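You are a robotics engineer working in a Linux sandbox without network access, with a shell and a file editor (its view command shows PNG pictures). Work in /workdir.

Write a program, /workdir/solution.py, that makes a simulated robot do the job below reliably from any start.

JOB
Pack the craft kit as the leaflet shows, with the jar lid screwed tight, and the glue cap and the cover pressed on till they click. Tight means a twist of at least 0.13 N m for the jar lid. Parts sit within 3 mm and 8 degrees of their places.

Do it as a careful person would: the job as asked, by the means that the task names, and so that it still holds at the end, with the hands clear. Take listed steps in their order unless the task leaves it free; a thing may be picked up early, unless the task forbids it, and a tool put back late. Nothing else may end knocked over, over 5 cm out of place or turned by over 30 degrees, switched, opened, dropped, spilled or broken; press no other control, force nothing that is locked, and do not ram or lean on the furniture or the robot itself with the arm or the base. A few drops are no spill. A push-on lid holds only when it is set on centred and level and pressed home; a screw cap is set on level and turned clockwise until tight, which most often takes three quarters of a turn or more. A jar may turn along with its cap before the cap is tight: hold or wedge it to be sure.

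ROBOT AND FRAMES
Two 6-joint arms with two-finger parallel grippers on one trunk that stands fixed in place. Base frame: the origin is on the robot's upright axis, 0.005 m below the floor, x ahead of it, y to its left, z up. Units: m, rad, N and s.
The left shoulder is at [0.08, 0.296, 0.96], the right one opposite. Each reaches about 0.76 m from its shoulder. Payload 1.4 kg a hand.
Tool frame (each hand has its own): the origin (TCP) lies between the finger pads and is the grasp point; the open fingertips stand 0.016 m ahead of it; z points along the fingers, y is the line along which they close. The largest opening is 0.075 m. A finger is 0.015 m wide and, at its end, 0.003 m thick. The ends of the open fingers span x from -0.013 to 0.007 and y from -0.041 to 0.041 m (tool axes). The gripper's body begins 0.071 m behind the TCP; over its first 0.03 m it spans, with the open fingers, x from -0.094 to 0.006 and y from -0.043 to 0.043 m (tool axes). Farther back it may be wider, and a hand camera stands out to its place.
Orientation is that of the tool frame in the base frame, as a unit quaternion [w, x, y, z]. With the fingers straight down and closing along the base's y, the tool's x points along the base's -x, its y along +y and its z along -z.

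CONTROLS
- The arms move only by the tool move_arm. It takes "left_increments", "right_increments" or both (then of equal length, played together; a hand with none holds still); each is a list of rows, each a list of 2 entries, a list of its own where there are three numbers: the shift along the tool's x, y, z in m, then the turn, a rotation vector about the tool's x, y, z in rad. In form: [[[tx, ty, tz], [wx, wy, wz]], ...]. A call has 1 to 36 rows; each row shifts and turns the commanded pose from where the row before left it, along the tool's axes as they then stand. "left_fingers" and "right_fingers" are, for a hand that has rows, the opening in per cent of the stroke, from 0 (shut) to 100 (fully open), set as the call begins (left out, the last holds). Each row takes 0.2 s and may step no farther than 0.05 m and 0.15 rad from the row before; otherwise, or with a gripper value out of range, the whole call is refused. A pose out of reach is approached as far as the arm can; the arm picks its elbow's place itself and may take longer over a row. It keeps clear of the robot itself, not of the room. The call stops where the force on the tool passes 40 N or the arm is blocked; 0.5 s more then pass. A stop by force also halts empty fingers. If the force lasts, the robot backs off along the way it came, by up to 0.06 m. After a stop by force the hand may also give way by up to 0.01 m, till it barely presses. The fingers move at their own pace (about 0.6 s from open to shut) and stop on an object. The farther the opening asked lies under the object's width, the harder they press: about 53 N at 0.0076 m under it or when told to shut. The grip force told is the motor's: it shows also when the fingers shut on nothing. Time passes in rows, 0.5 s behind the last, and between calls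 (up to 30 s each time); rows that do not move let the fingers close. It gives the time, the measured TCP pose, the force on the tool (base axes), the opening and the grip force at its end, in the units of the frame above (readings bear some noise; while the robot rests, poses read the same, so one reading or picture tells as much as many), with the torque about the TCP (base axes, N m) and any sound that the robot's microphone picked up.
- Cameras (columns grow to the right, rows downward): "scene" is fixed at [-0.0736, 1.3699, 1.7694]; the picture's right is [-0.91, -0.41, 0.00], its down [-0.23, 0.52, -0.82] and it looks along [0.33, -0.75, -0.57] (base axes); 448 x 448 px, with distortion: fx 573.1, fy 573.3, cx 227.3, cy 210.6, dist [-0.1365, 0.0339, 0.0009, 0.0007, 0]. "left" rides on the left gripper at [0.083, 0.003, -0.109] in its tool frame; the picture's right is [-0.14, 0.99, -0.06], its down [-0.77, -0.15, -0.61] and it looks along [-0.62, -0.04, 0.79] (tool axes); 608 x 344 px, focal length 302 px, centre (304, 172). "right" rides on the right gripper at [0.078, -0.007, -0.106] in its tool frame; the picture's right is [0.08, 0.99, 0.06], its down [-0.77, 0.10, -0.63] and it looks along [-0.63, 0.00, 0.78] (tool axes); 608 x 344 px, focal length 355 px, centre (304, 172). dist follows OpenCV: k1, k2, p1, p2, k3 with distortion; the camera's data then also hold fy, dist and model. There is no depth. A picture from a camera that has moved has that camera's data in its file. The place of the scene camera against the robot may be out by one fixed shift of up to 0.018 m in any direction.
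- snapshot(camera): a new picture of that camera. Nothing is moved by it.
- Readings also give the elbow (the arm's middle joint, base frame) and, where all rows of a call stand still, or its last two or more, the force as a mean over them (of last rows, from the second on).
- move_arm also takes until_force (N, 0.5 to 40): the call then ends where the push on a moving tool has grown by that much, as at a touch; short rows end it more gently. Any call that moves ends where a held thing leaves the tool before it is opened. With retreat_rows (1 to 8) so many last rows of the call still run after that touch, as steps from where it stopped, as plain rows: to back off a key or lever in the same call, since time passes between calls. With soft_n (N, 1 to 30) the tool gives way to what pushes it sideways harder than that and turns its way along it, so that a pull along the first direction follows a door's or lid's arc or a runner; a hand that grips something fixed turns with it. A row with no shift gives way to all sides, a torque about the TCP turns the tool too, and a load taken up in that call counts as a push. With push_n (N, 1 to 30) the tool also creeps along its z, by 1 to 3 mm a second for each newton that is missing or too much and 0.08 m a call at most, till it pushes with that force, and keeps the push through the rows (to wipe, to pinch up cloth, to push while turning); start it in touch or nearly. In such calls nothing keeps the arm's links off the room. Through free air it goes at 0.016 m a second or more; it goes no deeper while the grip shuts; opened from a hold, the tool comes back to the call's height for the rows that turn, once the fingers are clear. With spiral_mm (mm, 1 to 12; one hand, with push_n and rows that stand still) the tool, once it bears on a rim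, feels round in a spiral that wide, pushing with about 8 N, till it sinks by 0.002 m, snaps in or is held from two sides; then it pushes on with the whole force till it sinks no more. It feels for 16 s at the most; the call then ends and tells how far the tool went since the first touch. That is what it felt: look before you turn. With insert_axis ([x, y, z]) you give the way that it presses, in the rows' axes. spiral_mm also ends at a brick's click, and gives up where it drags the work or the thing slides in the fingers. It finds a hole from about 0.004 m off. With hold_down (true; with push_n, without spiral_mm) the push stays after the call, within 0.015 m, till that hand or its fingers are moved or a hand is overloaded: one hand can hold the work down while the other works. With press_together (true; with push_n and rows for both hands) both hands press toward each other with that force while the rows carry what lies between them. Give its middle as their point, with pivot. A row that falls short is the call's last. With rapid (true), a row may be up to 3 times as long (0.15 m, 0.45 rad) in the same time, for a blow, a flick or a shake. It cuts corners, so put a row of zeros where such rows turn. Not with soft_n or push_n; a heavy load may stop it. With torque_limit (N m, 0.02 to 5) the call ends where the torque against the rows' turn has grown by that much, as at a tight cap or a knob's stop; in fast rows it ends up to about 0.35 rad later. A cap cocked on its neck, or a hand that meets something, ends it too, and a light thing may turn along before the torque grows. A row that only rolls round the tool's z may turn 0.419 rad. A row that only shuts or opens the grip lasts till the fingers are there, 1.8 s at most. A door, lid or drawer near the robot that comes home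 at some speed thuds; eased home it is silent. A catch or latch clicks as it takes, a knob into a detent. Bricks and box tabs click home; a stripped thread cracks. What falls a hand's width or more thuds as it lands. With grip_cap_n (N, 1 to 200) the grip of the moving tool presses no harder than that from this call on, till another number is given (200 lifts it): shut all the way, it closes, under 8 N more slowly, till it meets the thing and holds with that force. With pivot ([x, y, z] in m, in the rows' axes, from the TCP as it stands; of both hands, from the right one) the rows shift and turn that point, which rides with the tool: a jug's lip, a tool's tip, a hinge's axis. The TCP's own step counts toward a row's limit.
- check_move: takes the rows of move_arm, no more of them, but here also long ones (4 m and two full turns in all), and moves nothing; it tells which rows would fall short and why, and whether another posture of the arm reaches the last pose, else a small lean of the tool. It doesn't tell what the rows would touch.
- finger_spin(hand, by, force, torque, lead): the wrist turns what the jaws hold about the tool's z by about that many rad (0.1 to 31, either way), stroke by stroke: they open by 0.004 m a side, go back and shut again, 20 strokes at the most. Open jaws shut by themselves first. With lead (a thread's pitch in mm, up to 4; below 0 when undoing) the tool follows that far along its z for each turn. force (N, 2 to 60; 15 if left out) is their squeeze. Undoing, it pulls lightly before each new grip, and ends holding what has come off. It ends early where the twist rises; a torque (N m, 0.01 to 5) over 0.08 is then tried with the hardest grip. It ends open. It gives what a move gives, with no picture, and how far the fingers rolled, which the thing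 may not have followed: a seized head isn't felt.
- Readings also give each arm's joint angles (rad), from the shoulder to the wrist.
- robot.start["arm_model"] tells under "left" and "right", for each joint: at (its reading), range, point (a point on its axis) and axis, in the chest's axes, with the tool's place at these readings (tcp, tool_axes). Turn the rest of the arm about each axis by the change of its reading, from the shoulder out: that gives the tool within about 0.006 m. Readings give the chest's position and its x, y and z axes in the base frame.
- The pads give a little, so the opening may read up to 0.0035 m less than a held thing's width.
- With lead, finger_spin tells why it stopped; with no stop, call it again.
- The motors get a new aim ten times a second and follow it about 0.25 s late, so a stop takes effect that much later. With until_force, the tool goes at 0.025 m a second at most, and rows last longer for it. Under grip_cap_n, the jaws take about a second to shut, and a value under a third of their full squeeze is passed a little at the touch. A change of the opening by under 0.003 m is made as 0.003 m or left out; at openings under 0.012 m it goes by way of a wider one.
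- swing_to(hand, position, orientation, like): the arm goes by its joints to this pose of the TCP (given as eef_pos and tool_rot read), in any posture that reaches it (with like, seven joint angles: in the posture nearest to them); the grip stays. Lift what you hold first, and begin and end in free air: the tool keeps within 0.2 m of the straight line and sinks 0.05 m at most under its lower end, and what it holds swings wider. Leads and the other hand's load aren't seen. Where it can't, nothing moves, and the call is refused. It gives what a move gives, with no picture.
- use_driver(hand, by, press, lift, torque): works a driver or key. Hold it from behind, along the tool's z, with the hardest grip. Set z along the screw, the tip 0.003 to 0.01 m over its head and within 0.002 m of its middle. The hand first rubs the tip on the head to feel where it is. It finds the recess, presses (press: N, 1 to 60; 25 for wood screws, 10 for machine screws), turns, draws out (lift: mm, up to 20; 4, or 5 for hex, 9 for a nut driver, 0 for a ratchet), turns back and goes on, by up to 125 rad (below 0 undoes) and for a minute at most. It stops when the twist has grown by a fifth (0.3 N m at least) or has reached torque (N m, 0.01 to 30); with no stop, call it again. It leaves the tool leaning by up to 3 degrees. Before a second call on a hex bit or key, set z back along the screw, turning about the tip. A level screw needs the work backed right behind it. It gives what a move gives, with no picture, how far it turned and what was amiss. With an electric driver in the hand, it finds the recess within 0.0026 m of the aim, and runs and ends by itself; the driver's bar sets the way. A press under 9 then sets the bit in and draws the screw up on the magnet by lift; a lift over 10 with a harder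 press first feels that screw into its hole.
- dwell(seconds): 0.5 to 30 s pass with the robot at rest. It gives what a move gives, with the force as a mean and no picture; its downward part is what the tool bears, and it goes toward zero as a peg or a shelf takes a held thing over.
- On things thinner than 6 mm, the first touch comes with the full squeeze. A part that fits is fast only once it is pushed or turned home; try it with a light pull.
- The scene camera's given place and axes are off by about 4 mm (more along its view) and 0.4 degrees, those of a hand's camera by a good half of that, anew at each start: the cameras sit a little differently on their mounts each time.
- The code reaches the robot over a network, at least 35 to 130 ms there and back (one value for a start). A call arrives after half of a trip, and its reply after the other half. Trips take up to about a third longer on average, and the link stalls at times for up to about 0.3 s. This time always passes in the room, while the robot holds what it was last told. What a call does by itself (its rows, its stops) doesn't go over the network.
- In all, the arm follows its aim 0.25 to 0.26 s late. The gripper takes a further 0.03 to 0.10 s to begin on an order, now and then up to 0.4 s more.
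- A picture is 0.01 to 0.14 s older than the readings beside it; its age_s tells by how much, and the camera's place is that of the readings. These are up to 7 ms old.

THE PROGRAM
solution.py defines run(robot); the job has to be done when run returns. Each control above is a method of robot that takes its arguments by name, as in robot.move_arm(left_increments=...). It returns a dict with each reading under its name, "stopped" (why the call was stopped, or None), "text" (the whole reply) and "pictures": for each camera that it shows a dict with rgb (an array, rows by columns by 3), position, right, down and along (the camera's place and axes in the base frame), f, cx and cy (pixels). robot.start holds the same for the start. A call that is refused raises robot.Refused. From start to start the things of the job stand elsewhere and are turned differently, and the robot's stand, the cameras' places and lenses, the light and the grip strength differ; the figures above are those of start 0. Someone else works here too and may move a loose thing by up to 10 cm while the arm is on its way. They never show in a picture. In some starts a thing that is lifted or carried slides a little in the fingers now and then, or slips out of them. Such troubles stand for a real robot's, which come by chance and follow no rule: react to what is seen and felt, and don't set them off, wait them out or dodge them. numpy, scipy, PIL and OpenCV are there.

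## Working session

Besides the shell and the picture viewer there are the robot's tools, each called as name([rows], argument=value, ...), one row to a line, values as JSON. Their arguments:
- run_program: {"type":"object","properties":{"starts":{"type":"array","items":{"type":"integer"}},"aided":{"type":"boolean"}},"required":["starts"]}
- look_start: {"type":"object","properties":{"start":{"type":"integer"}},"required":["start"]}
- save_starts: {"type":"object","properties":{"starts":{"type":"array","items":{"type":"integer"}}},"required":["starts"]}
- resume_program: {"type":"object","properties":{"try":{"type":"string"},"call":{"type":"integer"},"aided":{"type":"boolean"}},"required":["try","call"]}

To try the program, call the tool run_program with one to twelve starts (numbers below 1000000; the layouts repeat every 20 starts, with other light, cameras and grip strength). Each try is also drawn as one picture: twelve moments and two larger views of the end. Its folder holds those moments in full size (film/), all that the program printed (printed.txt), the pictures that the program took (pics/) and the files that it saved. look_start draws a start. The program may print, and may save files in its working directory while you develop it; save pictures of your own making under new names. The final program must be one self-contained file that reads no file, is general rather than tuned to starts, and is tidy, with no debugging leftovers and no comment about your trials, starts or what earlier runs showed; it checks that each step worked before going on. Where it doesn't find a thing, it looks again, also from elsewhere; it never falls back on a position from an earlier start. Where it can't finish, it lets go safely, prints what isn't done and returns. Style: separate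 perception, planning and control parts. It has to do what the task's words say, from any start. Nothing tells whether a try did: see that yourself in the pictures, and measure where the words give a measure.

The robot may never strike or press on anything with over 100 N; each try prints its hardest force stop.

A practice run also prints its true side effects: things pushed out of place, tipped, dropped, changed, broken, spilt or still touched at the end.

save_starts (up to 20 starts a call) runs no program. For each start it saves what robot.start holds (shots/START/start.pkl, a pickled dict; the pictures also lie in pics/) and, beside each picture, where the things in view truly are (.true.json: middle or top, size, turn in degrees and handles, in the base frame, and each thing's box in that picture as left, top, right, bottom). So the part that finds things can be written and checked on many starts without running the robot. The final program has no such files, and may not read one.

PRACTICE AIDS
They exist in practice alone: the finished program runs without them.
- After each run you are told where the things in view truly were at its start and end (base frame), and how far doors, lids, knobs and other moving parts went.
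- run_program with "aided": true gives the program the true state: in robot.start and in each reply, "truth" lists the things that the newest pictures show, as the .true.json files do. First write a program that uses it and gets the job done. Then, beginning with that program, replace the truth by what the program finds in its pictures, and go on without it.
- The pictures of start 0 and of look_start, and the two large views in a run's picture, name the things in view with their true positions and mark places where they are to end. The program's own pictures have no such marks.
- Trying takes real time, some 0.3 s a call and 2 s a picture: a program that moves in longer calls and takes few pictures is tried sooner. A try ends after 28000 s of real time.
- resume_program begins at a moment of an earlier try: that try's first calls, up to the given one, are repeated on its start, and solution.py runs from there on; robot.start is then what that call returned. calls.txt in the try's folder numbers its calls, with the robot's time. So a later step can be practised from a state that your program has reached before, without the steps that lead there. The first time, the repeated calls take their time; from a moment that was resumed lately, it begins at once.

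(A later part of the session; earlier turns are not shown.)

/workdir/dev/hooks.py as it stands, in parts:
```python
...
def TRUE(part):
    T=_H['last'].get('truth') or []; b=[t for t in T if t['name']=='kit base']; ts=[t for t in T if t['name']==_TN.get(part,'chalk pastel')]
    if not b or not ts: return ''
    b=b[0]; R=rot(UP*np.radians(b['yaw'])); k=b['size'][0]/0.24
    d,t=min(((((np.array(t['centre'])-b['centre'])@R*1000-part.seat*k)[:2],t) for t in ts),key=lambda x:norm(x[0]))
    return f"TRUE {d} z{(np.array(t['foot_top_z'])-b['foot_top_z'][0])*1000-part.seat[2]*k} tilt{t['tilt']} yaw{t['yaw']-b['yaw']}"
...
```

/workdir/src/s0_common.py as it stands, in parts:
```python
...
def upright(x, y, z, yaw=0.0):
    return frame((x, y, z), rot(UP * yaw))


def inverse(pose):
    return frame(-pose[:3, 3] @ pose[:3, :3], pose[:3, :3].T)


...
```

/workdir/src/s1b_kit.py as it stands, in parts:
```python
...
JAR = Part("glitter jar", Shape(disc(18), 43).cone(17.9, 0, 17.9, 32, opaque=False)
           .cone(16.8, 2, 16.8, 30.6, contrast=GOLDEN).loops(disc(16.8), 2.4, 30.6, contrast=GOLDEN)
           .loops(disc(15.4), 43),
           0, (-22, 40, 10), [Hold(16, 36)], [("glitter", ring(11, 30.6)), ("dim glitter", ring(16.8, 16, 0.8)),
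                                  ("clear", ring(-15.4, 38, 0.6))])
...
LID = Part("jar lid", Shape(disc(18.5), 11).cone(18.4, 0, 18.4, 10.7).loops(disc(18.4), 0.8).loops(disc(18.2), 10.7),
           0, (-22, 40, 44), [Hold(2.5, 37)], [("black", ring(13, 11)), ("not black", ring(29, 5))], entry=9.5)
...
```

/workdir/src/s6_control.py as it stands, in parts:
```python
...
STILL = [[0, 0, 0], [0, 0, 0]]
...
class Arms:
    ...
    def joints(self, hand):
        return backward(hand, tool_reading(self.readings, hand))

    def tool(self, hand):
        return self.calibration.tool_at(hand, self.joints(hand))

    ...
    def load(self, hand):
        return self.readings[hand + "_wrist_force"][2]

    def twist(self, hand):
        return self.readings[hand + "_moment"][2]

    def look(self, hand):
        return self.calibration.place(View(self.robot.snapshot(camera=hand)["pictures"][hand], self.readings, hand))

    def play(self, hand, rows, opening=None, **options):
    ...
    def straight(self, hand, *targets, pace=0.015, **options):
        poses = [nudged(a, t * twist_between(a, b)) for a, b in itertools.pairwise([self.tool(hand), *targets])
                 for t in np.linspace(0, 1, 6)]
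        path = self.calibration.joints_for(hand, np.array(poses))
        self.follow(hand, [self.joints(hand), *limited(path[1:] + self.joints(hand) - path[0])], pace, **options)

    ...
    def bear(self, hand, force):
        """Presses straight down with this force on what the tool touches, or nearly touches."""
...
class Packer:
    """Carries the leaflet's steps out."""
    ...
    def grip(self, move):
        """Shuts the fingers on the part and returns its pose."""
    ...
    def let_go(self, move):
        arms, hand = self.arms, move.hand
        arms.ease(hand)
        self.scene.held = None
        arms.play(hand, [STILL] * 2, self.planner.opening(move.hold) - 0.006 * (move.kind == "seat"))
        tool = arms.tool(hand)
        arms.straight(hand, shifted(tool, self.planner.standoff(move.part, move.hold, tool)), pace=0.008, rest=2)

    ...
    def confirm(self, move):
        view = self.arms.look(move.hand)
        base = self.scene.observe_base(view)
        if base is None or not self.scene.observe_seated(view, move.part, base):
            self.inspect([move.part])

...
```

```bash
cd /workdir && cat src/s5_plan.py
```

```text
# ======================================================================================
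# Planning
# ======================================================================================

DOWN = np.diag([-1.0, 1.0, -1.0])
PAD = np.array([-0.003, 0, 0.009])
TIP_CORNERS = np.array([[0.0053, 0, TIP], [-0.0066, 0, TIP]])
LEANS = np.array([-0.45, -0.3, -0.15, 0, 0.12, 0.24, 0.36, 0.48, 0.6, 0.7, 0.78, 0.86])
SURVEY = np.array([(0.25, 0.27, 0.99, 0, -1.5), (0.25, 0.27, 0.99, 0, 0), (0.25, 0.27, 0.99, 0, 1.5),
                   (0.8, 0.33, 0.98, 0, 1.2), (0.8, 0.3, 0.99, 0, -0.7), (0.6, 0.42, 0.96, 0.1, 0.3),
                   (0.25, 0.42, 0.96, 0.1, 0.6)])
SHELF = (upright(0.05, 0, 0), (0.26, 0.86, 0), 0.875)

# Balls (x, y, z, radius; mm, tool frame) that enclose a finger, measured from its pad, and the rest of the hand.
FINGER_BALLS = np.array([(2, 1, 13, 3), (-4, 1, 13, 3), (1, 2, 3, 5), (-12, 2, 3, 5), (0, 4, -10, 6), (-22, 4, -10, 6),
                         (-2, 7, -25, 9), (-17, 7, -25, 9), (-32, 7, -25, 9), (-5, 11, -45, 14), (-26, 11, -45, 14),
                         (-48, 11, -45, 14)]) * MM
HAND_BALLS = np.array([(x, y, -74, 17) for x in (-6, -32, -58, -82) for y in (-44, -15, 15, 44)] +
                      [(-44, 0, -110, 42), (-44, 0, -166, 45), (15, 0, -112, 14), (45, 0, -110, 14)]) * MM
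CAMERA_RADIUS = 0.022


def tool_axes(heading, lean=0.0, roll=0.0):
    """Fingers down, the camera behind them as seen along the heading, the fingertips leant forward."""
    return turns(2, heading) @ turns(1, -lean) @ DOWN @ turns(2, roll)


def posture(hand, inward, reach, height, lean, roll):
    """Joints from the arm's turn toward the middle, the wrist's reach and the tool's height, lean and roll."""
    axes = tool_axes(inward * INWARD[hand], lean, roll * INWARD[hand])
    place = ROOT[hand] + turns(2, inward * INWARD[hand]) @ [reach, 0, 0] + axes @ [TCP_OFFSET, 0, HAND + WRIST]
    return np.clip(backward(hand, frame((*place[:2], height), axes)), *JOINT_LIMITS)


def parked(hand):
    return posture(hand, 0.15, 0.17, 1.04, 0.25, 0)


def hull_planes(points):
    """Rows (nx, ny, d) such that the largest n.p + d is about the distance outside the points' convex hull."""
    return ConvexHull(np.asarray(points)[:, :2]).equations


def beyond(planes, points):
    return (points[..., :2] @ planes[:, :2].T + planes[:, 2]).max(-1)


def carried(poses, points):
    """The points in each of an array of poses."""
    return points @ np.swapaxes(poses[..., :3, :3], -1, -2) + poses[..., None, :3, 3]


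def moved(poses, shifts):
    return frames(poses[..., :3, 3] + shifts, poses[..., :3, :3])


class Move(NamedTuple):
    """Takes a part from start to goal. grasp is the tool's pose in the part.

    Kinds: seat, relay (to a resting place), slide (the base), drag (with the fingertips on top), press, screw.
    """

    cost: float
    part: Part
    hand: str
    hold: Hold | None
    grasp: np.ndarray
    start: np.ndarray
    goal: np.ndarray
    kind: str


class Space:
    """Tells how much room an arm has, and finds ways through it."""

    def __init__(self, scene):
        self.scene = scene
        self.footprints = np.zeros((0, 3))
        self.table_planes = self.open_planes = None

    def learn(self):
        """The table surely reaches as far as things have been seen on it, and no wall stands between them."""
        rims = [apply(pose, part.shape.rim * self.scene.size) for part, pose in self.scene.poses().items()]
        self.footprints = np.vstack([self.footprints, *rims])
        self.table_planes = hull_planes(self.footprints)
        self.open_planes = hull_planes(np.vstack([self.footprints, spots((-0.2, 0.17), (-0.42, 0.42), 0)]))

    def obstacles(self, poses):
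        """Upright prisms (pose, outline, height) for the things at these poses."""
        size, prisms = self.scene.size, [SHELF]
        for part, pose in poses.items():
            pieces = [((0, 0), part.shape.outline, {BASE: 17, COVER: 81}.get(part, part.shape.height))]
            if part is BASE:
                pieces += [(SPOOL.seat[:2], disc(4), 41), (ROLL.seat[:2], disc(11.3), 29)]
            if part is COVER:
                pieces += [((0, 0), (70, 16, 0), 101.5)]
            prisms += [(pose @ frame(np.r_[at, 0] * size), np.multiply(outline, size), height * size)
                       for at, outline, height in pieces]
        return prisms

    def balls(self, hand, joints, opening, load=np.zeros((0, 3))):
        """Centres and radii of balls round the fingers, the hand, what it holds, and the arm."""
        calibration = self.scene.calibration
        finger = FINGER_BALLS + [0, opening / 2, 0, 0]
        camera = np.r_[calibration.mounts.get(hand, frame((0.08, 0, -0.107)))[:3, 3], CAMERA_RADIUS]
        own = np.vstack([finger, finger * [1, -1, 1, 1], HAND_BALLS, camera, np.c_[load, np.zeros(len(load))]])
        _, elbow, pitch, wrist = np.moveaxis(forward(hand, joints)[1], -2, 0)
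        ahead = np.cross(unit(wrist - pitch), turns(2, joints[..., 0])[..., 1])
        arm = np.stack([wrist + 0.068 * ahead] + [pitch + t * (elbow - pitch) for t in (0, 0.25, 0.5, 0.75, 1)], -2)
        centres = np.concatenate([carried(calibration.tool_at(hand, joints), own[:, :3]), arm], -2)
        return centres, np.r_[own[:, 3], 0.04, [0.048] * 5]

    @staticmethod
    def clearance(centres, radii, prisms):
        gaps = np.full(centres.shape[:-1], 1.0)
        for pose, outline, height in prisms:
            near = centres[..., 2] - radii < pose[2, 3] + height + 0.03
            x, y, z = apply(inverse(pose), centres[near]).T
            side, top = outline_distance(x, y, *outline), z - height
            gaps[near] = np.minimum(gaps[near], np.where((side > 0) & (top > 0), np.hypot(side, top),
                                                         np.maximum(side, top)))
        return (gaps - radii).min(-1)

    def arm_clearance(self, hand, centres, radii):
        """Room to the other arm, which waits parked."""
        other = HANDS[hand == "left"]
        there, sizes = self.balls(other, parked(other), 0.03)
        there, sizes, big = there[sizes > 0.02], sizes[sizes > 0.02] + 0.035, radii > 0.02
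        return (norm(centres[..., big, None, :] - there) - radii[big, None] - sizes).min((-1, -2))

    def trespass(self, centres, radii):
        """A cost for reaching past the things, where a wall or the leaflet (which leans back) may stand."""
        if self.open_planes is None:
            return np.zeros(centres.shape[:-2])
        past = beyond(self.open_planes, centres) + radii - 0.015
        low = past - 0.5 * (centres[..., 2] - self.scene.calibration.table)
        return 15 * np.maximum(past.max(-1), 0) + 80 * np.maximum(low.max(-1), 0)

    def raised(self, hand, joints, height):
        tool = self.scene.calibration.tool_at(hand, joints)
        if tool[2, 3] >= height:
            return joints
        wanted = self.scene.calibration.joints_for(hand, shifted(tool, UP * (height - tool[2, 3])))
        return limited(wanted, min(joints[2], 0.4))

    def route(self, hand, start, end, opening, load=np.zeros((0, 3))):
        """Postures from start to end along the lowest way that keeps clear, and how short of room that is."""
        prisms, table, ways = self.obstacles(self.scene.poses()), self.scene.calibration.table, []
        for height, fold in itertools.product(np.arange(0.08, 0.31, 0.03), (0, 0.25, 0.5)):
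            a, b = (self.raised(hand, joints, table + height) for joints in (start, end))
            middle = self.raised(hand, (a + b) / 2 + fold * np.array([0, -1, 1, 0, 0, 0]), table + height)
            path = np.vstack([np.linspace(p, q, 10) for p, q in itertools.pairwise([start, a, middle, b, end])])
            centres, radii = self.balls(hand, path, opening, load)
            room = np.min([self.clearance(centres, radii, prisms), self.arm_clearance(hand, centres, radii),
                           (centres[..., 2] - radii).min(-1) - table], 0)
            gone = np.r_[0, np.cumsum(norm(np.diff(centres[:, 0], axis=0)))]
            need = np.minimum(np.minimum(room[0] + 0.15 * gone, room[-1] + 0.15 * (gone[-1] - gone)) - 0.003, 0.025)
            short = max((need - room).max(), 0)
            ways.append((300 * short + gone[-1] + height + self.trespass(centres, radii).max(), short, path))
        _, short, path = min(ways, key=lambda way: way[0])
        return path, short


class Planner:
    """Chooses which hand takes a part, how, and by way of which resting place."""

    def __init__(self, scene, space):
        self.scene, self.space = scene, space
        self.failures, self.rounds = [], 0

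    def lookouts(self):
        """Hands and postures from which the whole table shows; each round has somewhat different ones."""
        shift = np.array([0.08, 0.025, -0.015, 0, 0.4]) * np.sin(2.1 * self.rounds)
        self.rounds += 1
        return [(hand, posture(hand, *(station + np.r_[abs(shift[0]), shift[1:]]))) for hand in HANDS for station in SURVEY]

    def lookouts_on(self, place, count=3):
        """Hands and postures from which this place shows well, each from another side."""
        calibration, ranked, chosen = self.scene.calibration, [], []
        for hand in HANDS:
            joints = np.array([posture(hand, inward, reach, calibration.table + 0.19, lean, roll) for inward, reach, lean, roll
                               in itertools.product(np.arange(-0.2, 0.9, 0.2), (0.24, 0.32, 0.4, 0.45), (0, 0.15),
                                                    np.arange(-1.8, 1.9, 0.45))])
            cameras = calibration.tool_at(hand, joints) @ calibration.mounts[hand]
            x, y, z = np.einsum("ni,nij->jn", place - cameras[:, :3, 3], cameras[:, :3, :3])
            centres, radii = self.space.balls(hand, joints, 0)
            cost = np.hypot(np.arctan2(x, z) / 2, np.arctan2(y, z) + 0.2) + 2 * np.abs(z - 0.3)
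            cost += self.space.trespass(centres, radii) + 9 * (self.space.arm_clearance(hand, centres, radii) < 0.02)
            ranked += zip(cost, [hand] * len(cost), joints, cameras[:, :3, 3])
        for _, hand, joints, eye in sorted(ranked, key=lambda entry: entry[0]):
            if len(chosen) < count and all(norm(eye - other) > 0.08 for *_, other in chosen):
                chosen.append((hand, joints, eye))
        return [(hand, joints) for hand, joints, _ in chosen]

    def opening(self, hold):
        return min((hold.width + hold.room) * self.scene.size, FULL_OPENING)

    def standoff(self, part, hold, tools):
        """The shift from a grasp to where the fingers are over the part and the camera sees it."""
        way = unit(0.4 * UP - tools[..., :3, 2])
        top = 30 if part is BASE else part.shape.height
        return way / way[..., 2:] * ((top - hold.height) * self.scene.size + 0.015)

    def grasps(self, part, hold):
        headings = np.arange(0, 2 * np.pi, np.pi / 8) if hold.across is None else [hold.across - np.pi / 2]
        headings, leans = (a.ravel() for a in np.meshgrid(headings, LEANS))
        axes = tool_axes(headings, leans)
        places = np.r_[hold.at, 0] * self.scene.size - axes @ PAD
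        places[:, 2] = hold.height * self.scene.size - (axes[:, 2] @ TIP_CORNERS.T).min(1)
        return frames(places, axes), leans

    def effort(self, hand, tools, shifts, opening, part, pose, others):
        """What it costs to stand at each tool pose on the part, and at its shifts; infinite where that can't be."""
        space = self.space
        joints = self.scene.calibration.joints_for(hand, np.stack([tools] + [moved(tools, s) for s in shifts], -3))
        slack = np.minimum(joints - JOINT_LIMITS[0] - [0, 0, 0.15, 0, 0, 0], JOINT_LIMITS[1] - joints).min(-2)
        able, cost = (slack > 0.03).all(-1), np.full(tools.shape[:-2], np.inf)
        if able.any():
            joints, slack = joints[able], slack[able]
            centres, radii = space.balls(hand, joints, opening)
            body, sizes = centres[..., 2 * len(FINGER_BALLS):, :], radii[2 * len(FINGER_BALLS):]
            room = np.min([space.clearance(centres, radii, space.obstacles(others)),
                           space.clearance(body, sizes, space.obstacles({part: pose})),
                           space.arm_clearance(hand, centres, radii),
                           (body[..., 2] - sizes).min(-1) - self.scene.calibration.table], (0, 2))
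            strain = np.maximum(0.2 - slack, 0).sum(1) + np.square(joints[:, 0, 4:]) @ [0.8, 0.05]
            tight = np.where(room > 0, 60 * np.maximum(0.008 - room, 0), np.inf)
            cost[able] = strain + tight + space.trespass(centres, radii).max(1)
        for failed_hand, tool in self.failures:
            alike = (norm((tools - tool)[..., :3, 3]) < 0.03) & (norm((tools - tool)[..., :3, 0]) < 0.45)
            cost += 0.6 * alike * (failed_hand == hand)
        return cost

    def options(self, hand, part, hold, pose, others, final=False):
        """For each grasp: its least cost over the part's like-looking turns, and the pose so turned."""
        grasps, leans = self.grasps(part, hold)
        variants = pose @ frames(0, turns(2, np.arange(0, 6.28, part.period or np.pi / 12)))
        tools = variants[None] @ grasps[:, None]
        shifts = [self.standoff(part, hold, tools), UP * (0.09 if part is COVER and final else 0.035)]
        if part is COVER and final:
            shifts[1] = UP * 0.075
        cost = self.effort(hand, tools, shifts, self.opening(hold) - 0.008 * final, part, pose, others)
        most = {LID: 0, CAP: 0.25}.get(part, 0.5) if final else np.inf
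        lean_cost = np.where(np.abs(leans) > most, np.inf, (1.5 if final else 0.3) * leans**2 - np.minimum(leans, 0))
        return cost.min(1) + lean_cost + hold.handicap * (1 if final else 0.25), variants[cost.argmin(1)]

    def _others(self, part, final=False):
        under = (BASE, CARRIER.get(part)) if final else ()
        return {other: pose for other, pose in self.scene.poses().items() if other is not part and other not in under}

    def table_of(self, part, pose, final=False, others=None):
        others = self._others(part, final) if others is None else others
        return {(hand, hold): self.options(hand, part, hold, pose, others, final)
                for hand in HANDS for hold in part.holds if norm((pose[:3, 3] - ROOT[hand])[:2]) < 0.8}

    def link(self, part, picks, puts, final=False):
        """The cheapest move that two tables of options have in common, if any."""
        best = None
        for hand, hold in (key for key in picks if key in puts):
            cost = picks[hand, hold][0] + puts[hand, hold][0]
            k = cost.argmin()
            if cost[k] < (best.cost if best else np.inf):
                best = Move(cost[k], part, hand, hold, self.grasps(part, hold)[0][k], picks[hand, hold][1][k],
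                            puts[hand, hold][1][k], "seat" if final else "slide" if part is BASE else "relay")
        return best

    def resting_places(self, part, base, keep_clear):
        """Free poses on the table, the handiest first, each with a cost."""
        scene, start = self.scene, self.scene.loose[part]
        places = table_grid(WORK_AREA, 0.025, scene.calibration.table).reshape(-1, 3)
        places = places[(beyond(self.space.table_planes, places) < 0) & (places[:, 0] > 0.27)]
        steps = yaw_of(start) + np.arange(0, part.period - 0.01 if part.period else 0.1, np.pi / 6)
        places, yaws = np.repeat(places, len(steps), 0), np.tile(steps, len(places))
        rims = posed(np.vstack([part.shape.rim, part.shape.rim / 2]) * scene.size, places, yaws)
        room = self.space.clearance(rims, 0.0, self.space.obstacles(self._others(part)))
        if keep_clear is not None:
            room = np.minimum(room, beyond(keep_clear, rims).min(1) - 0.005)
        reach = {hand: norm((places - ROOT[hand])[:, :2]) for hand in HANDS}
        cost = 1.2 * norm(places - start[:3, 3]) + 12 * np.maximum(0.045 - room, 0)
        cost += 0.1 * np.abs(wrap(yaws - yaw_of(start), part.period or 1))
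        for end, weight in ((start, 1.5), (scene.seat(part, base), 5)):
            cost += weight * np.min([np.maximum(np.maximum(reach[hand], norm((end[:3, 3] - ROOT[hand])[:2])), 0.43) +
                                     np.maximum(0.3 - reach[hand], 0) + 0.3 * np.maximum(reach[hand] - 0.43, 0) - 0.43
                                     for hand in HANDS], 0)
        cost[(room < 0.018) | (beyond(self.space.table_planes, rims).max(1) > 0.005)] = np.inf
        while cost.min(initial=np.inf) < np.inf:
            k = cost.argmin()
            yield cost[k], upright(*places[k], yaws[k])
            cost[(norm(places - places[k]) < 0.04) & (yaws == yaws[k])] = np.inf

    def relay(self, part, picks, puts, base=None, keep_clear=None):
        """The cheapest move to a resting place from which the part can go on to its seat."""
        moves = []
        for tried, (cost, pose) in enumerate(itertools.islice(self.resting_places(part, base, keep_clear), 80)):
            rest = self.table_of(part, pose)
            first, second = self.link(part, picks, rest), self.link(part, rest, puts)
            if first and (second or keep_clear is not None or norm((pose - first.start)[:3, 3]) > 0.06):
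                moves.append(first._replace(cost=0.8 + first.cost + (second.cost if second else 5) + 0.5 * cost))
            if tried > 10 and min((move.cost for move in moves), default=9) < 2 + tried / 20:
                break
        return min(moves, key=lambda move: move.cost, default=None)

    def drag(self, part, others=None):
        """The cheapest way to draw a part nearer with the closed fingertips on top of it."""
        scene, moves = self.scene, []
        start, others = scene.poses()[part], self._others(part) if others is None else others
        tops = {COVER: spots((-85, 0, 85), (-45, 0, 45), 81)[[1, 3, 5, 7]], BASE: spots([35], [0], 17)}
        for hand, top in itertools.product(HANDS, tops.get(part, [UP * part.shape.height])):
            touch = apply(start, top * scene.size)
            away = unit((touch - ROOT[hand]) * [1, 1, 0])
            swing, lean, roll = (a.ravel() for a in np.meshgrid([-0.3, -0.15, 0, 0.15, 0.3], np.arange(0, 1.15, 0.08),
                                                                [-1.9, -1.5, -0.8, 0, 0.8, 1.5, 1.9]))
            axes = tool_axes(np.arctan2(away[1], away[0]) + swing, lean, roll)
            corner = TIP_CORNERS[(axes[:, 2] @ TIP_CORNERS.T).argmin(1)]
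            tools = frames(touch - np.einsum("nij,nj->ni", axes, corner), axes)
            for angle, length in itertools.product((0, -0.4, 0.4, -0.8, 0.8), (0.08, 0.05, 0.03)):
                pull = -length * rot(UP * angle) @ away
                rims = apply(start, part.shape.rim * scene.size) + np.linspace(0.3, 1, 5)[:, None, None] * pull
                if (self.space.clearance(rims, 0.0, self.space.obstacles(others)).min() < 0.012 or
                        beyond(self.space.table_planes, rims).max() > 0.02):
                    continue
                cost = self.effort(hand, tools, [UP * 0.025, pull], 0, part, start, others)
                cost += lean + 0.1 * np.abs(roll) + abs(angle) - 10 * length
                if cost.min() < np.inf:
                    moves.append(Move(5 + cost.min(), part, hand, None, inverse(start) @ tools[cost.argmin()], start,
                                      shifted(start, pull), "drag"))
        return min(moves, key=lambda move: move.cost, default=None)

    def toward_seat(self, part):
        """The next move that gets the part to its seat, or nearer to that."""
        picks = self.table_of(part, self.scene.loose[part])
        puts = self.table_of(part, self.scene.seat(part), True)
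        moves = [self.link(part, picks, puts, True)]
        if not moves[0] or moves[0].cost > 1.2:
            moves.append(self.link(part, picks, picks) and self.relay(part, picks, puts))
        if all(not move or move.cost > 5 for move in moves):
            moves.append(self.drag(part) if self._far(self.scene.loose[part]) and part not in (BOTTLE, JAR) else None)
        return min(filter(None, moves), key=lambda move: move.cost, default=None) or self.make_room(part)

    @staticmethod
    def _far(pose):
        return min(norm((pose[:3, 3] - ROOT[hand])[:2]) for hand in HANDS) > 0.5

    def out_of_the_way(self, part, keep_clear, base=None):
        puts = self.table_of(part, self.scene.seat(part, base), True, {})
        return self.relay(part, self.table_of(part, self.scene.loose[part]), puts, base, keep_clear)

    def make_room(self, part):
        """Moves a neighbour away that keeps the hands from the part."""
        pose = self.scene.poses()[part]
        for other in sorted(self.scene.loose, key=lambda other: norm((self.scene.loose[other] - pose)[:3, 3])):
            rest = {p: at for p, at in self._others(part).items() if p is not other}
            picks = self.table_of(part, pose, others=rest)
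            wish = other is not part and (self.link(part, picks, picks) or self.drag(part, rest))
            if wish:
                palm = apply(wish.start @ wish.grasp, np.vstack([HAND_BALLS[:, :3], (0.08, 0, -0.107)]))
                move = self.out_of_the_way(other, hull_planes(np.vstack([palm, pose[:3, 3] + ring(0.04, 0)])))
                if move:
                    return move
        return None

    def workable(self, base):
        """Whether a hand could seat every part that is still to go in, with the base at this pose."""
        return all(any(np.isfinite(cost).any() for cost, _ in
                       self.table_of(part, self.scene.seat(part, base), True, {}).values())
                   for part in PARTS[::-1] if part not in self.scene.seated)

    def swept(self, goal):
        return hull_planes(np.vstack([self.scene.hull(BASE, pose) for pose in (self.scene.calibration.base, goal)]))

    def in_the_way(self, planes):
        return [part for part, pose in self.scene.loose.items()
                if beyond(planes, self.scene.hull(part, pose)).min() < 0.011]

    def base_goal(self):
        """The pose for the base that brings its seats within easy reach for the least shifting of things."""
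        scene, start, ranked = self.scene, self.scene.calibration.base, []
        parts = [part for part in PARTS if part not in scene.seated]
        roots = np.array([ROOT[hand][:2] for hand in HANDS])[:, None]
        fetch = norm(np.array([scene.loose.get(part, start)[:2, 3] for part in parts]) - roots)
        for dx, dy, turn in itertools.product(np.arange(-0.3, 0.05, 0.02), np.arange(-0.24, 0.25, 0.02),
                                              (0, -0.22, 0.22, -0.45, 0.45)):
            goal = nudged(start, np.r_[dx, dy, 0, UP * turn])
            rim = apply(goal, BASE.shape.rim * scene.size)
            reach = norm(apply(goal, np.array([part.seat for part in parts]) * scene.size)[:, :2] - roots)
            if rim[:, 0].min() < 0.25 or (LID in parts and reach[:, parts.index(LID)].min() > 0.44):
                continue
            leans = np.maximum(np.stack([np.maximum(reach, fetch), reach]) - 0.45, 0).min(1) / 0.22
            cost = np.minimum(np.where(leans[0] < 0.48, 2 * leans[0]**2, 9), 1 + 2 * leans[1]**2).sum()
            cost += 100 * max(beyond(self.space.table_planes, rim).max() - 0.015, 0)
            cost += sum(3 if part is COVER else 1 for part in self.in_the_way(self.swept(goal)))
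            ranked.append((cost + 4 * np.hypot(dx, dy) + abs(turn) + 0.6 * (norm([dx, dy, turn]) > 0.01), goal))
        ranked.sort(key=lambda entry: entry[0])
        return next((goal for _, goal in ranked[:80] if self.workable(shifted(goal, (0.01, 0, 0)))), None)

    def toward_base_goal(self, goal):
        """The next move that gets the base to its goal: things in its way go first."""
        planes, start = self.swept(goal), self.scene.calibration.base
        blockers = self.in_the_way(planes)
        for part in sorted(blockers, key=lambda part: -part.shape.outline[1]):
            move = self.out_of_the_way(part, planes, goal)
            if move:
                return move
        if blockers:
            return None
        if self.scene.seated:
            return self.drag(BASE)
        picks = self.table_of(BASE, start)
        for share in (1, 0.5):
            move = self.link(BASE, picks, self.table_of(BASE, nudged(start, share * twist_between(start, goal))))
            if move:
                return move
        return self.drag(BASE) or self.make_room(BASE)

    def stroke(self):
        """The longest and easiest clockwise stroke on the jar's lid."""
        seat, hold, step, moves = self.scene.seat(LID), LID.holds[0]._replace(height=4), np.pi / 12, []
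        grasp = self.grasps(LID, hold)[0][LEANS == 0][0]
        poses = seat @ frames(0, turns(2, -step * np.arange(33)))
        for hand in HANDS:
            cost = self.effort(hand, poses @ grasp, [UP * 0.03], self.opening(hold), LID, seat, self._others(LID, True))
            moves += [Move(cost[k:k + n + 1].max() - n * step, LID, hand, hold, grasp, poses[k], poses[k + n], "screw")
                      for k in range(24) for n in range(2, 9)]
        return min((move for move in moves if move.cost < np.inf), key=lambda move: move.cost, default=None)

    def next_move(self, part):
        """What to do next for this part. The base is brought within easy reach first."""
        scene, base = self.scene, self.scene.calibration.base
        if part is LID and part in scene.seated:
            return self.stroke() or self.drag(BASE)
        if part in scene.seated:
            table = self.table_of(part, scene.seat(part), True)
            move = self.link(part, table, table)
            return move and move._replace(kind="press")
        if not scene.seated or not self.workable(base):
            goal = self.base_goal()
            move = goal is not None and not np.allclose(goal, base) and self.toward_base_goal(goal)
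            if move:
                return move
        return self.toward_seat(part)
```

```bash
cd /workdir && cat dev/hooks.py dev/x_lid.py dev/x_res.py dev/lg dev/show.py dev/build.py dev/ed.py; ls; ls tries 2>/dev/null | tail -20
```

```text
# dev only: logs to log.txt, keeps views (views.pkl) and planner states (state_CALL.pkl)
import pickle,time,traceback
np.set_printoptions(suppress=True,precision=1,linewidth=220)
_H=dict(n=0,pic=0,f=None,depth=0)
def LOG(*a):
    if _H['f'] is None: _H['f']=open('log.txt','w',buffering=1)
    print(*a,file=_H['f'])
def TW(a,b): return twist_between(a,b)*([1000]*3+[57.3]*3)
class _R:
    def __init__(s,r): s.r=r; s.start=r.start; s.Refused=r.Refused
    def __getattr__(s,name):
        def f(**kw):
            _H['n']+=1; r=getattr(s.r,name)(**kw)
            if name=='snapshot':
                _H['pic']+=1; _H['last']=r; LOG(f"  #{_H['n']} pic {_H['pic']}"); return r
            h=kw.get('hand') or ('left' if 'left_increments' in kw else 'right')
            ex=' | '.join(l for l in r['text'].split('\n') if not l.startswith(('time','left_','right_','chest','left joints allow','right joints allow','head')))
            o={k:v for k,v in kw.items() if not k.endswith(('increments','axis','fingers'))}
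            LOG(f"  {'!' if ex else ''}#{_H['n']} {name[:4]} {h[0]} n{len(kw.get(h+'_increments',[]))} t{r.get('time')}",np.array(r[h+'_eef_pos'])*1000,'F',np.array(r[h+'_wrist_force']),'Mz',r[h+'_moment'][2],'o',r[h+'_opening'],o or '',ex)
            return r
        return f
def _wrap(cls,name,after=None,before=None):
    g=getattr(cls,name)
    def f(s,*a,**k):
        if before: before(s,*a,**k)
        r=g(s,*a,**k)
        if after: after(s,r,*a,**k)
        return r
    setattr(cls,name,f)
def _look(s,v,h):
    v.id=_H['pic']; pic=dict(_H['last']['pictures'][h]); pic['rgb']=cv2.imencode('.png',pic['rgb'])[1]
    pickle.dump(dict(pic=pic,st={k:x for k,x in s.readings.items() if k not in('pictures','truth','text')},cam=h,truth=_H['last'].get('truth'),state=_state(_H['P'])),open(f'v{v.id:03d}.pkl','wb'))
_wrap(Arms,'look',_look)
_SH={id(p.shape):p.name for p in PARTS+[BASE]}
def _fit(s,r,*a,**k):
    sh=s.shape.members[0][0] if isinstance(s.shape,Group) else s.shape
    if _H['depth'] or not s.count or id(sh) not in _SH: return
    LOG(f"    fit {s.view.id} {_SH[id(sh)]} q{s.quality:.2f} c{getattr(s,'colours',1):.2f} sh{s.share:.2f} n{s.count}",TW(s.guess,s.pose))
    pickle.dump((s.view.id,_SH[id(sh)],inverse(s.view.camera)@s.pose,s.size),open('fits.pkl','ab'))
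_wrap(Sighting,'__init__',_fit); _wrap(Fit,'__init__',lambda s,r,*a,**k:type(s) is Fit and _fit(s,r))
def _in(s,*a,**k): _H['depth']+=1
def _out(s,r,*a,**k):
    _H['depth']-=1
    if len(a)>1: LOG(' FIND',{p.name:(s.loose[p][:2,3]*1000).round().tolist() if p in s.loose else None for p in a[1]})
_wrap(Scene,'find_parts',_out,_in); _wrap(Scene,'find_base',_out,_in)
def _state(P):
    sc=P.scene; C=sc.calibration
    return dict(state=C.state.copy(),cov=C.covariance.copy(),mounts=C.mounts,loose={p.name:x for p,x in sc.loose.items()},seated={p.name:x for p,x in sc.seated.items()},held=sc.held and sc.held.name,in_hand=sc.in_hand,fast=[p.name for p in sc.fast],foot=P.space.footprints,working=P.working)
def _ex(s,m):
    pickle.dump(_state(s),open(f"state_{_H['n']}.pkl",'wb'))
    LOG(f"MOVE @{_H['n']} {m.part.name} {m.kind} {m.hand} lean{np.arccos(min(1,-m.grasp[2,2]))*57:.0f} w{m.hold and m.hold.width} cost{m.cost:.1f}",m.start[:2,3]*1000,m.goal[:2,3]*1000,f'cpu{time.process_time():.0f}')
_wrap(Packer,'execute',before=_ex)
_TN={STAMP:'stamp block',SPOOL:'yarn spool',ROLL:'sticker roll',BOTTLE:'glue bottle',JAR:'glitter jar',CAP:'bottle cap',LID:'jar lid',COVER:'kit cover',BASE:'kit base'}
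def TRUE(part):
    T=_H['last'].get('truth') or []; b=[t for t in T if t['name']=='kit base']; ts=[t for t in T if t['name']==_TN.get(part,'chalk pastel')]
    if not b or not ts: return ''
    b=b[0]; R=rot(UP*np.radians(b['yaw'])); k=b['size'][0]/0.24
    d,t=min(((((np.array(t['centre'])-b['centre'])@R*1000-part.seat*k)[:2],t) for t in ts),key=lambda x:norm(x[0]))
    return f"TRUE {d} z{(np.array(t['foot_top_z'])-b['foot_top_z'][0])*1000-part.seat[2]*k} tilt{t['tilt']} yaw{t['yaw']-b['yaw']}"
_wrap(Packer,'gauge',lambda s,r,m,**a:LOG(' gauge'+'S'*len(a),TW(r[2],r[1]),TRUE(m.part)))
_wrap(Packer,'execute',lambda s,r,m:m.kind in('seat','screw','press') and LOG(' DONE',m.part.name,TRUE(m.part)))
_wrap(Scene,'observe_seated',lambda s,r,v,p,b:LOG(' seated' if r else ' DOUBT',p.name,r,TRUE(p)))
_wrap(Fit,'departure',lambda s,r:LOG(f'    dep {r:.2f}'))
_si=Setback.__init__
def _sb(s,*a): LOG('SETBACK',*a); _si(s,*a)
Setback.__init__=_sb
def restore(P,st):
    N={p.name:p for p in PARTS}; C=P.calibration; sc=P.scene
    C.state,C.covariance,C.mounts=st['state'].copy(),st['cov'].copy(),st['mounts']; sc.loose={N[n]:x for n,x in st['loose'].items()}; sc.seated={N[n]:(st['seated'][n] if isinstance(st['seated'],dict) else N[n].seat) for n in st['seated']}; sc.base_found=True
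    sc.fast={N[n] for n in st.get('fast',['glue cap'])}; sc.held=N.get(st['held']); sc.in_hand=st['in_hand']; P.space.footprints=st['foot']; P.space.learn(); P.working=st['working']
def MAIN(P): P.pack()
def run(robot):
    _H.update(n=0,pic=0,f=None,depth=0); P=_H['P']=Packer(_R(robot))
    try: MAIN(P)
    except Exception: LOG('CRASH',traceback.format_exc()); print(traceback.format_exc()[-400:])
    LOG('END',[p.name for p in P.scene.undone()],f'cpu{time.process_time():.0f}')
import re
_PUSH=[18,26,33,33]
def _f(self,move):
    arms, hand = self.arms, move.hand
    axis = self.grip(move); F=_PUSH.pop(0); R=[]
    for k in range(8):
        arms.bear(hand, F)
        arms.straight(hand, *(axis @ upright(0, 0, 0, -angle) @ inverse(axis) @ arms.tool(hand) for angle in (0.12, 0.25)), swing=0.06 if _PUSH else 0.13, rest=3 if _PUSH else 0)
        arms.look(hand); y=[float(TRUE(p).split('yaw')[1]) for p in(LID,JAR)]
        R.append((arms.twist(hand)*100,arms.load(hand),(y[0]-y[1])%360))
    LOG(' gauge',F,*np.array(R).T.round().astype(int),np.mean(R[2:],0))
    self.let_go(move); self.confirm(move)
    if not _PUSH: raise SystemError
Packer.screw=_f
def MAIN(P):
    import glob
    run_,call=open('/workdir/dev/resume.txt').read().split()
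    restore(P,pickle.load(open(glob.glob(f'/workdir/runs/{run_}*')[0]+f'/state_{call}.pkl','rb'))); _H['n']=int(call)
    P.begin=lambda:None; P.pack()
#!/bin/bash
# lg RUN [from-pattern]: key lines of a run's log
sed -n "/${2:-.}/,\$p" /workdir/runs/$1*/log.txt | grep -E "${3:-MOVE|gauge|DONE|SETB|CRASH|END|FIND|!#}" | cut -c1-${W:-210}
# show.py run pic... : pictures with the fits drawn in
from models import *
import sys
d=glob.glob(f'/workdir/runs/{sys.argv[1]}*')[0]; F=[]; f=open(d+'/fits.pkl','rb'); N={p.name:p for p in PARTS+[BASE]}
try:
    while 1: F.append(pickle.load(f))
except EOFError: pass
ims=[]; ids=sys.argv[2:]; k=1.5 if len(ids) in(1,2,4) else 1
for i in map(int,ids):
    s=pickle.load(open(f'{d}/v{abs(i):03d}.pkl','rb')); s['pic']['rgb']=cv2.imdecode(s['pic']['rgb'],1); v=View(s['pic'],s['st'],s['cam'])
    im=cv2.resize(s['pic']['rgb'][:,:,::-1],None,fx=k,fy=k,interpolation=cv2.INTER_CUBIC)
    for j,n,p,size in F:
        if j==i: draw(v,N[n].shape,size,v.camera@p,im,k,(0,0,255) if n=='base' else (255,0,0))
    im=im[::-1,::-1].copy(); cv2.putText(im,str(i),(4,16),0,.6,(0,0,255),2); ims.append(im)
c=len(ids) if len(ids)<3 else 2 if k>1 else 3
while len(ims)%c: ims.append(ims[0]*0)
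cv2.imwrite('/workdir/v/a.png',np.vstack([np.hstack(ims[i:i+c]) for i in range(0,len(ims),c)]))
import glob,sys
s=''.join(open(f).read() for f in sorted(glob.glob('/workdir/src/s*.py')))
if len(sys.argv)<2 or sys.argv[1]!='final':
    for f in ['hooks']+sys.argv[1:]: s+=f"\nexec(compile(open('/workdir/dev/{f}.py').read(),'{f}','exec'))\n"
open('/workdir/solution.py','w').write(s)
def sub(f,a,b):
    import glob
    f=glob.glob('/workdir/src/'+f+'_*.py')[0] if '.' not in f else '/workdir/'+f
    s=open(f).read(); assert s.count(a)==1,(a,s.count(a)); open(f,'w').write(s.replace(a,b))
dev
pics
runs
shots
solution.py
src
start0
v
```

```bash
cd /workdir && cat dev/resume.txt; ls runs | tail -8; ls runs/019*/ | grep -v "^v" | head -20; dev/lg 019 | head -20
```

```text
018 545
013_start106
014_start106
015_start106
016_start106
016_start126
017_start106
018_start106
019_start106
calls.txt
film
film.png
fits.pkl
log.txt
pics
printed.txt
solution.py
state_545.pkl
state_576.pkl
state_610.pkl
state_657.pkl
MOVE @545 jar lid screw right lean0 w37 cost-2.0 [407.4 -43.1] [407.4 -43.1] cpu1
 gauge 18 [ 4  7  6  6  5 10  8  9] [18 17 18 18 18 17 18 19] [195 195 194 193 193 193 193 193] [  7.3  17.9 193.2]
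 DONE jar lid TRUE [ 0.8 -0.9] z[ 1.1 11.1] tilt0 yaw212.0
MOVE @576 jar lid screw right lean0 w37 cost-2.0 [407.  -43.2] [407.  -43.2] cpu2
 gauge 26 [ 1 11  8  6  9 10 12  9] [22 24 26 24 24 25 26 25] [190 189 188 189 188 188 188 188] [  9.   25.  188.2]
 DONE jar lid TRUE [-0.4 -0.5] z[ 1.1 11.1] tilt0 yaw101.0
MOVE @610 jar lid screw right lean0 w37 cost-2.0 [401.8 -44.4] [401.8 -44.4] cpu3
 gauge 33 [ 6  7 15 13  9 12  8  9] [32 29 29 38 32 33 33 35] [185 185 185 183 183 183 183 182] [ 11.   33.4 183.2]
 DONE jar lid TRUE [ 0.1 -0.3] z[ 1.1 11.1] tilt0 yaw-13.0
MOVE @657 jar lid screw right lean0 w37 cost-2.0 [384.8 -32.3] [384.8 -32.3] cpu5
 gauge 33 [21 14 19 21 19 20 25 26] [29 31 28 30 31 34 34 33] [181 181 181 181 181 181 180 181] [ 21.7  31.7 180.8]
CRASH Traceback (most recent call last):
END ['jar lid', 'cover'] cpu7
```

```bash
cd /workdir/dev && cat > x_lid.py <<'E'
_PUSH=[(33,0.15),(33,0.2),(33,0.26),(33,0.34),(20,0.12),(20,0.18)]
def _f(self,move):
    arms, hand = self.arms, move.hand
    axis = self.grip(move); F,T=_PUSH.pop(0); R=[]
    arms.bear(hand, F)
    for k in range(2):
        j=arms.joints(hand)[5]; st=None
        try: arms.straight(hand, *(axis @ upright(0, 0, 0, -angle) @ inverse(axis) @ arms.tool(hand) for angle in (0.2, 0.4,.6,.8)), swing=0.1, rest=0,torque_limit=T)
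        except Setback as e: st=str(e)
        arms.look(hand); y=[float(TRUE(p).split('yaw')[1]) for p in(LID,JAR)]
        LOG(' gauge',F,T,'turned',round(arms.joints(hand)[5]-j,2),arms.twist(hand),arms.readings[hand+'_wrist_force'],(y[0]-y[1])%360,st)
        if st: break
    self.let_go(move); self.confirm(move)
    if not _PUSH:
        for sg in (-1,1,1,-1):
            arms.straight(hand, arms.tool(hand)@upright(0,0,0,sg*.5), swing=0.1, rest=0); LOG(' gauge free',sg,arms.twist(hand))
        raise SystemError
Packer.screw=_f
E
python build.py x_res x_lid
```

```text
(no output)
```

resume_program(try="018_start106", call=545, aided=true)

```text
start 106: the program ran to its end; ended at 995 s after 132 calls; force stops 0; side effects: the hand isn't clear of ck jar lid; picture: runs/020_start106/film.png
truly, at the start (base frame, m): kit base middle [0.497, 0.026, 0.767], turned -136.0 degrees; chalk pastel middle [0.522, 0.196, 0.755], turned 6.0 degrees; chalk pastel middle [0.388, 0.413, 0.755], turned -123.0 degrees; chalk pastel middle [0.361, 0.239, 0.755], turned 172.0 degrees; chalk pastel middle [0.287, -0.067, 0.755], turned -83.0 degrees; glue bottle middle [0.362, -0.269, 0.776], turned 129.0 degrees; glitter jar middle [0.347, 0.14, 0.768], turned -109.0 degrees; yarn spool middle [0.608, 0.163, 0.768], turned 56.0 degrees; sticker roll middle [0.406, -0.213, 0.757], turned -19.0 degrees; stamp block middle [0.591, 0.311, 0.761], turned -56.0 degrees; bottle cap middle [0.46, 0.188, 0.757], turned -178.0 degrees; jar lid middle [0.267, 0.385, 0.753], turned 83.0 degrees; kit cover middle [0.564, -0.295, 0.795], turned 141.0 degrees
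truly, at the end (base frame, m): kit base middle [0.354, -0.03, 0.767], turned -121.0 degrees; chalk pastel middle [0.377, 0.056, 0.764], turned 59.0 degrees; chalk pastel middle [0.361, 0.03, 0.764], turned -121.0 degrees; chalk pastel middle [0.346, 0.003, 0.764], turned -121.0 degrees; chalk pastel middle [0.331, -0.023, 0.764], turned -121.0 degrees; glue bottle middle [0.426, 0.018, 0.785], turned 171.0 degrees; glitter jar middle [0.396, -0.032, 0.777], turned 5.0 degrees; yarn spool middle [0.437, -0.126, 0.768], turned 81.0 degrees; sticker roll middle [0.314, -0.096, 0.773], turned 61.0 degrees; stamp block middle [0.301, -0.046, 0.77], turned -121.0 degrees; bottle cap middle [0.426, 0.018, 0.809], turned 164.0 degrees; jar lid middle [0.396, -0.032, 0.795], turned -171.0 degrees; kit cover middle [0.564, -0.295, 0.795], turned 141.0 degrees; leaflet middle [0.747, 0.161, 0.88], turned -86.0 degrees
MAIN
  File "solution.py", line 1849, in pack
    self.step(undone[0])
    ~~~~~~~~~^^^^^^^^^^^
  File "solution.py", line 1841, in step
    self.execute(move)
    ~~~~~~~~~~~~^^^^^^
  File "hooks", line 26, in f
  File "hooks", line 26, in f
  File "solution.py", line 1801, in execute
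    getattr(self, move.kind)(move)
    ~~~~~~~~~~~~~~~~~~~~~~~~^^^^^^
  File "x_lid", line 17, in _f
SystemError
```

```bash
cd /workdir && W=330 dev/lg 020
```

```text
MOVE @545 jar lid screw right lean0 w37 cost-2.0 [407.4 -43.1] [407.4 -43.1] cpu0
  !#560 move r n10 t811.7 [410.6 -40.2 800.6] F [ 1.8  4.1 13.7] Mz -0.04 o 0.0333 {'torque_limit': 0.15} stopped in row 4 (right hand): the torque grew by the amount asked; the commanded pose is now the measured one
SETBACK stopped in row 4 (right hand): the torque grew by the amount asked; the commanded pose is now the measured one
 gauge 33 0.15 turned 0.13 -0.04 [1.8, 4.1, 13.7] 192.0 stopped in row 4 (right hand): the torque grew by the amount asked; the commanded pose is now the measured one
 DONE jar lid TRUE [-0.3  0.7] z[ 1.1 11.1] tilt0 yaw-40.0
MOVE @565 jar lid screw right lean0 w37 cost-2.0 [407.  -43.3] [407.  -43.3] cpu1
 gauge 33 0.2 turned 0.72 0.18 [3.5, 1.5, 30.3] 185.0 None
 gauge 33 0.2 turned 0.73 0.17 [1.8, -1.6, 28.7] 184.0 None
 DONE jar lid TRUE [ 0.6 -1.1] z[ 1.1 11.1] tilt0 yaw230.0
MOVE @589 jar lid screw right lean0 w37 cost-2.0 [400.2 -41.4] [400.2 -41.4] cpu2
 gauge 33 0.26 turned 0.72 0.23 [2.6, 0.0, 29.7] 184.0 None
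 gauge 33 0.26 turned 0.74 0.24 [5.8, -0.1, 30.6] 183.0 None
 DONE jar lid TRUE [0.7 0. ] z[ 1.1 11.1] tilt0 yaw136.0
MOVE @614 jar lid screw right lean0 w37 cost-2.0 [393.4 -36. ] [393.4 -36. ] cpu3
 gauge 33 0.34 turned 0.72 0.17 [1.1, -0.4, 27.8] 183.0 None
 gauge 33 0.34 turned 0.73 0.17 [4.1, 1.2, 29.3] 184.0 None
 DONE jar lid TRUE [ 0.5 -0.1] z[ 1.1 11.1] tilt0 yaw48.0
MOVE @638 jar lid screw right lean0 w37 cost-2.0 [387.7 -32. ] [387.7 -32. ] cpu4
  !#649 move r n10 t951.4 [394.2 -27.1 808. ] F [2.3 2.5 4.7] Mz -0.07 o 0.0333 {'torque_limit': 0.12} stopped in row 4 (right hand): the torque grew by the amount asked; the commanded pose is now the measured one
SETBACK stopped in row 4 (right hand): the torque grew by the amount asked; the commanded pose is now the measured one
 gauge 20 0.12 turned 0.13 -0.07 [2.3, 2.5, 4.7] 183.0 stopped in row 4 (right hand): the torque grew by the amount asked; the commanded pose is now the measured one
 DONE jar lid TRUE [ 0.5 -0.1] z[ 1.1 11.1] tilt0 yaw40.0
MOVE @653 jar lid screw right lean0 w37 cost-2.0 [387.8 -31.2] [387.8 -31.2] cpu6
 gauge 20 0.18 turned 0.72 0.15 [3.5, 2.4, 18.3] 183.0 None
 gauge 20 0.18 turned 0.73 0.12 [3.4, 1.2, 19.1] 184.0 None
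 gauge free -1 -0.05
 gauge free 1 0.07
 gauge free 1 0.0
 gauge free -1 -0.05
CRASH Traceback (most recent call last):
END ['jar lid', 'cover'] cpu7
```

```bash
cd /workdir/dev && cat > x_lid.py <<'E'
_PUSH=[(10,0.04),(20,0.09),(28,0.13),(35,0.16)]
def _f(self,move):
    arms, hand = self.arms, move.hand
    axis = self.grip(move); F,T=_PUSH.pop(0); R=[]; miss=0
    for k in range(8):
        arms.bear(hand, F); arms.play(hand,[STILL]*8); F0=arms.load(hand); M0=arms.twist(hand)
        j=arms.joints(hand)[5]; st=None
        try: arms.straight(hand, *(axis @ upright(0, 0, 0, -angle) @ inverse(axis) @ arms.tool(hand) for angle in (0.2, 0.4,.55)), swing=0.1, rest=0,torque_limit=T)
        except Setback as e: st='STOP'
        arms.look(hand); y=[float(TRUE(p).split('yaw')[1]) for p in(LID,JAR)]
        LOG(' gauge',F,round(T,3),'start',F0,M0,'turned',round(arms.joints(hand)[5]-j,2),arms.twist(hand),arms.readings[hand+'_wrist_force'],(y[0]-y[1])%360,st)
        if not st: break
        T+=0.012
    self.let_go(move); self.confirm(move)
    if not _PUSH:
        for sg,T in ((-1,.02),(1,.02),(-1,.035),(1,.035),(-1,.06),(1,.06)):
            st=None
            try: arms.straight(hand, arms.tool(hand)@upright(0,0,0,sg*.5), swing=0.1, rest=0,torque_limit=T)
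            except Setback: st='STOP'
            LOG(' gauge free',sg,T,arms.twist(hand),st)
        raise SystemError
Packer.screw=_f
E
python build.py x_res x_lid
```

```text
(no output)
```

resume_program(try="018_start106", call=545, aided=true)

```text
start 106: the program ran to its end; ended at 1019 s after 144 calls; force stops 0; side effects: the hand isn't clear of ck jar lid; picture: runs/021_start106/film.png
truly, at the start (base frame, m): kit base middle [0.497, 0.026, 0.767], turned -136.0 degrees; chalk pastel middle [0.522, 0.196, 0.755], turned 6.0 degrees; chalk pastel middle [0.388, 0.413, 0.755], turned -123.0 degrees; chalk pastel middle [0.361, 0.239, 0.755], turned 172.0 degrees; chalk pastel middle [0.287, -0.067, 0.755], turned -83.0 degrees; glue bottle middle [0.362, -0.269, 0.776], turned 129.0 degrees; glitter jar middle [0.347, 0.14, 0.768], turned -109.0 degrees; yarn spool middle [0.608, 0.163, 0.768], turned 56.0 degrees; sticker roll middle [0.406, -0.213, 0.757], turned -19.0 degrees; stamp block middle [0.591, 0.311, 0.761], turned -56.0 degrees; bottle cap middle [0.46, 0.188, 0.757], turned -178.0 degrees; jar lid middle [0.267, 0.385, 0.753], turned 83.0 degrees; kit cover middle [0.564, -0.295, 0.795], turned 141.0 degrees
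truly, at the end (base frame, m): kit base middle [0.369, -0.047, 0.767], turned -125.0 degrees; chalk pastel middle [0.397, 0.037, 0.764], turned 55.0 degrees; chalk pastel middle [0.38, 0.011, 0.764], turned -125.0 degrees; chalk pastel middle [0.362, -0.014, 0.764], turned -125.0 degrees; chalk pastel middle [0.347, -0.039, 0.764], turned -125.0 degrees; glue bottle middle [0.444, -0.004, 0.785], turned 168.0 degrees; glitter jar middle [0.411, -0.052, 0.777], turned -137.0 degrees; yarn spool middle [0.437, -0.126, 0.768], turned 81.0 degrees; sticker roll middle [0.325, -0.111, 0.773], turned 58.0 degrees; stamp block middle [0.316, -0.061, 0.77], turned -125.0 degrees; bottle cap middle [0.444, -0.004, 0.809], turned 160.0 degrees; jar lid middle [0.411, -0.052, 0.795], turned 45.0 degrees; kit cover middle [0.564, -0.295, 0.795], turned 141.0 degrees; leaflet middle [0.747, 0.161, 0.88], turned -86.0 degrees
MAIN
  File "solution.py", line 1849, in pack
    self.step(undone[0])
    ~~~~~~~~~^^^^^^^^^^^
  File "solution.py", line 1841, in step
    self.execute(move)
    ~~~~~~~~~~~~^^^^^^
  File "hooks", line 26, in f
  File "hooks", line 26, in f
  File "solution.py", line 1801, in execute
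    getattr(self, move.kind)(move)
    ~~~~~~~~~~~~~~~~~~~~~~~~^^^^^^
  File "x_lid", line 21, in _f
SystemError
```

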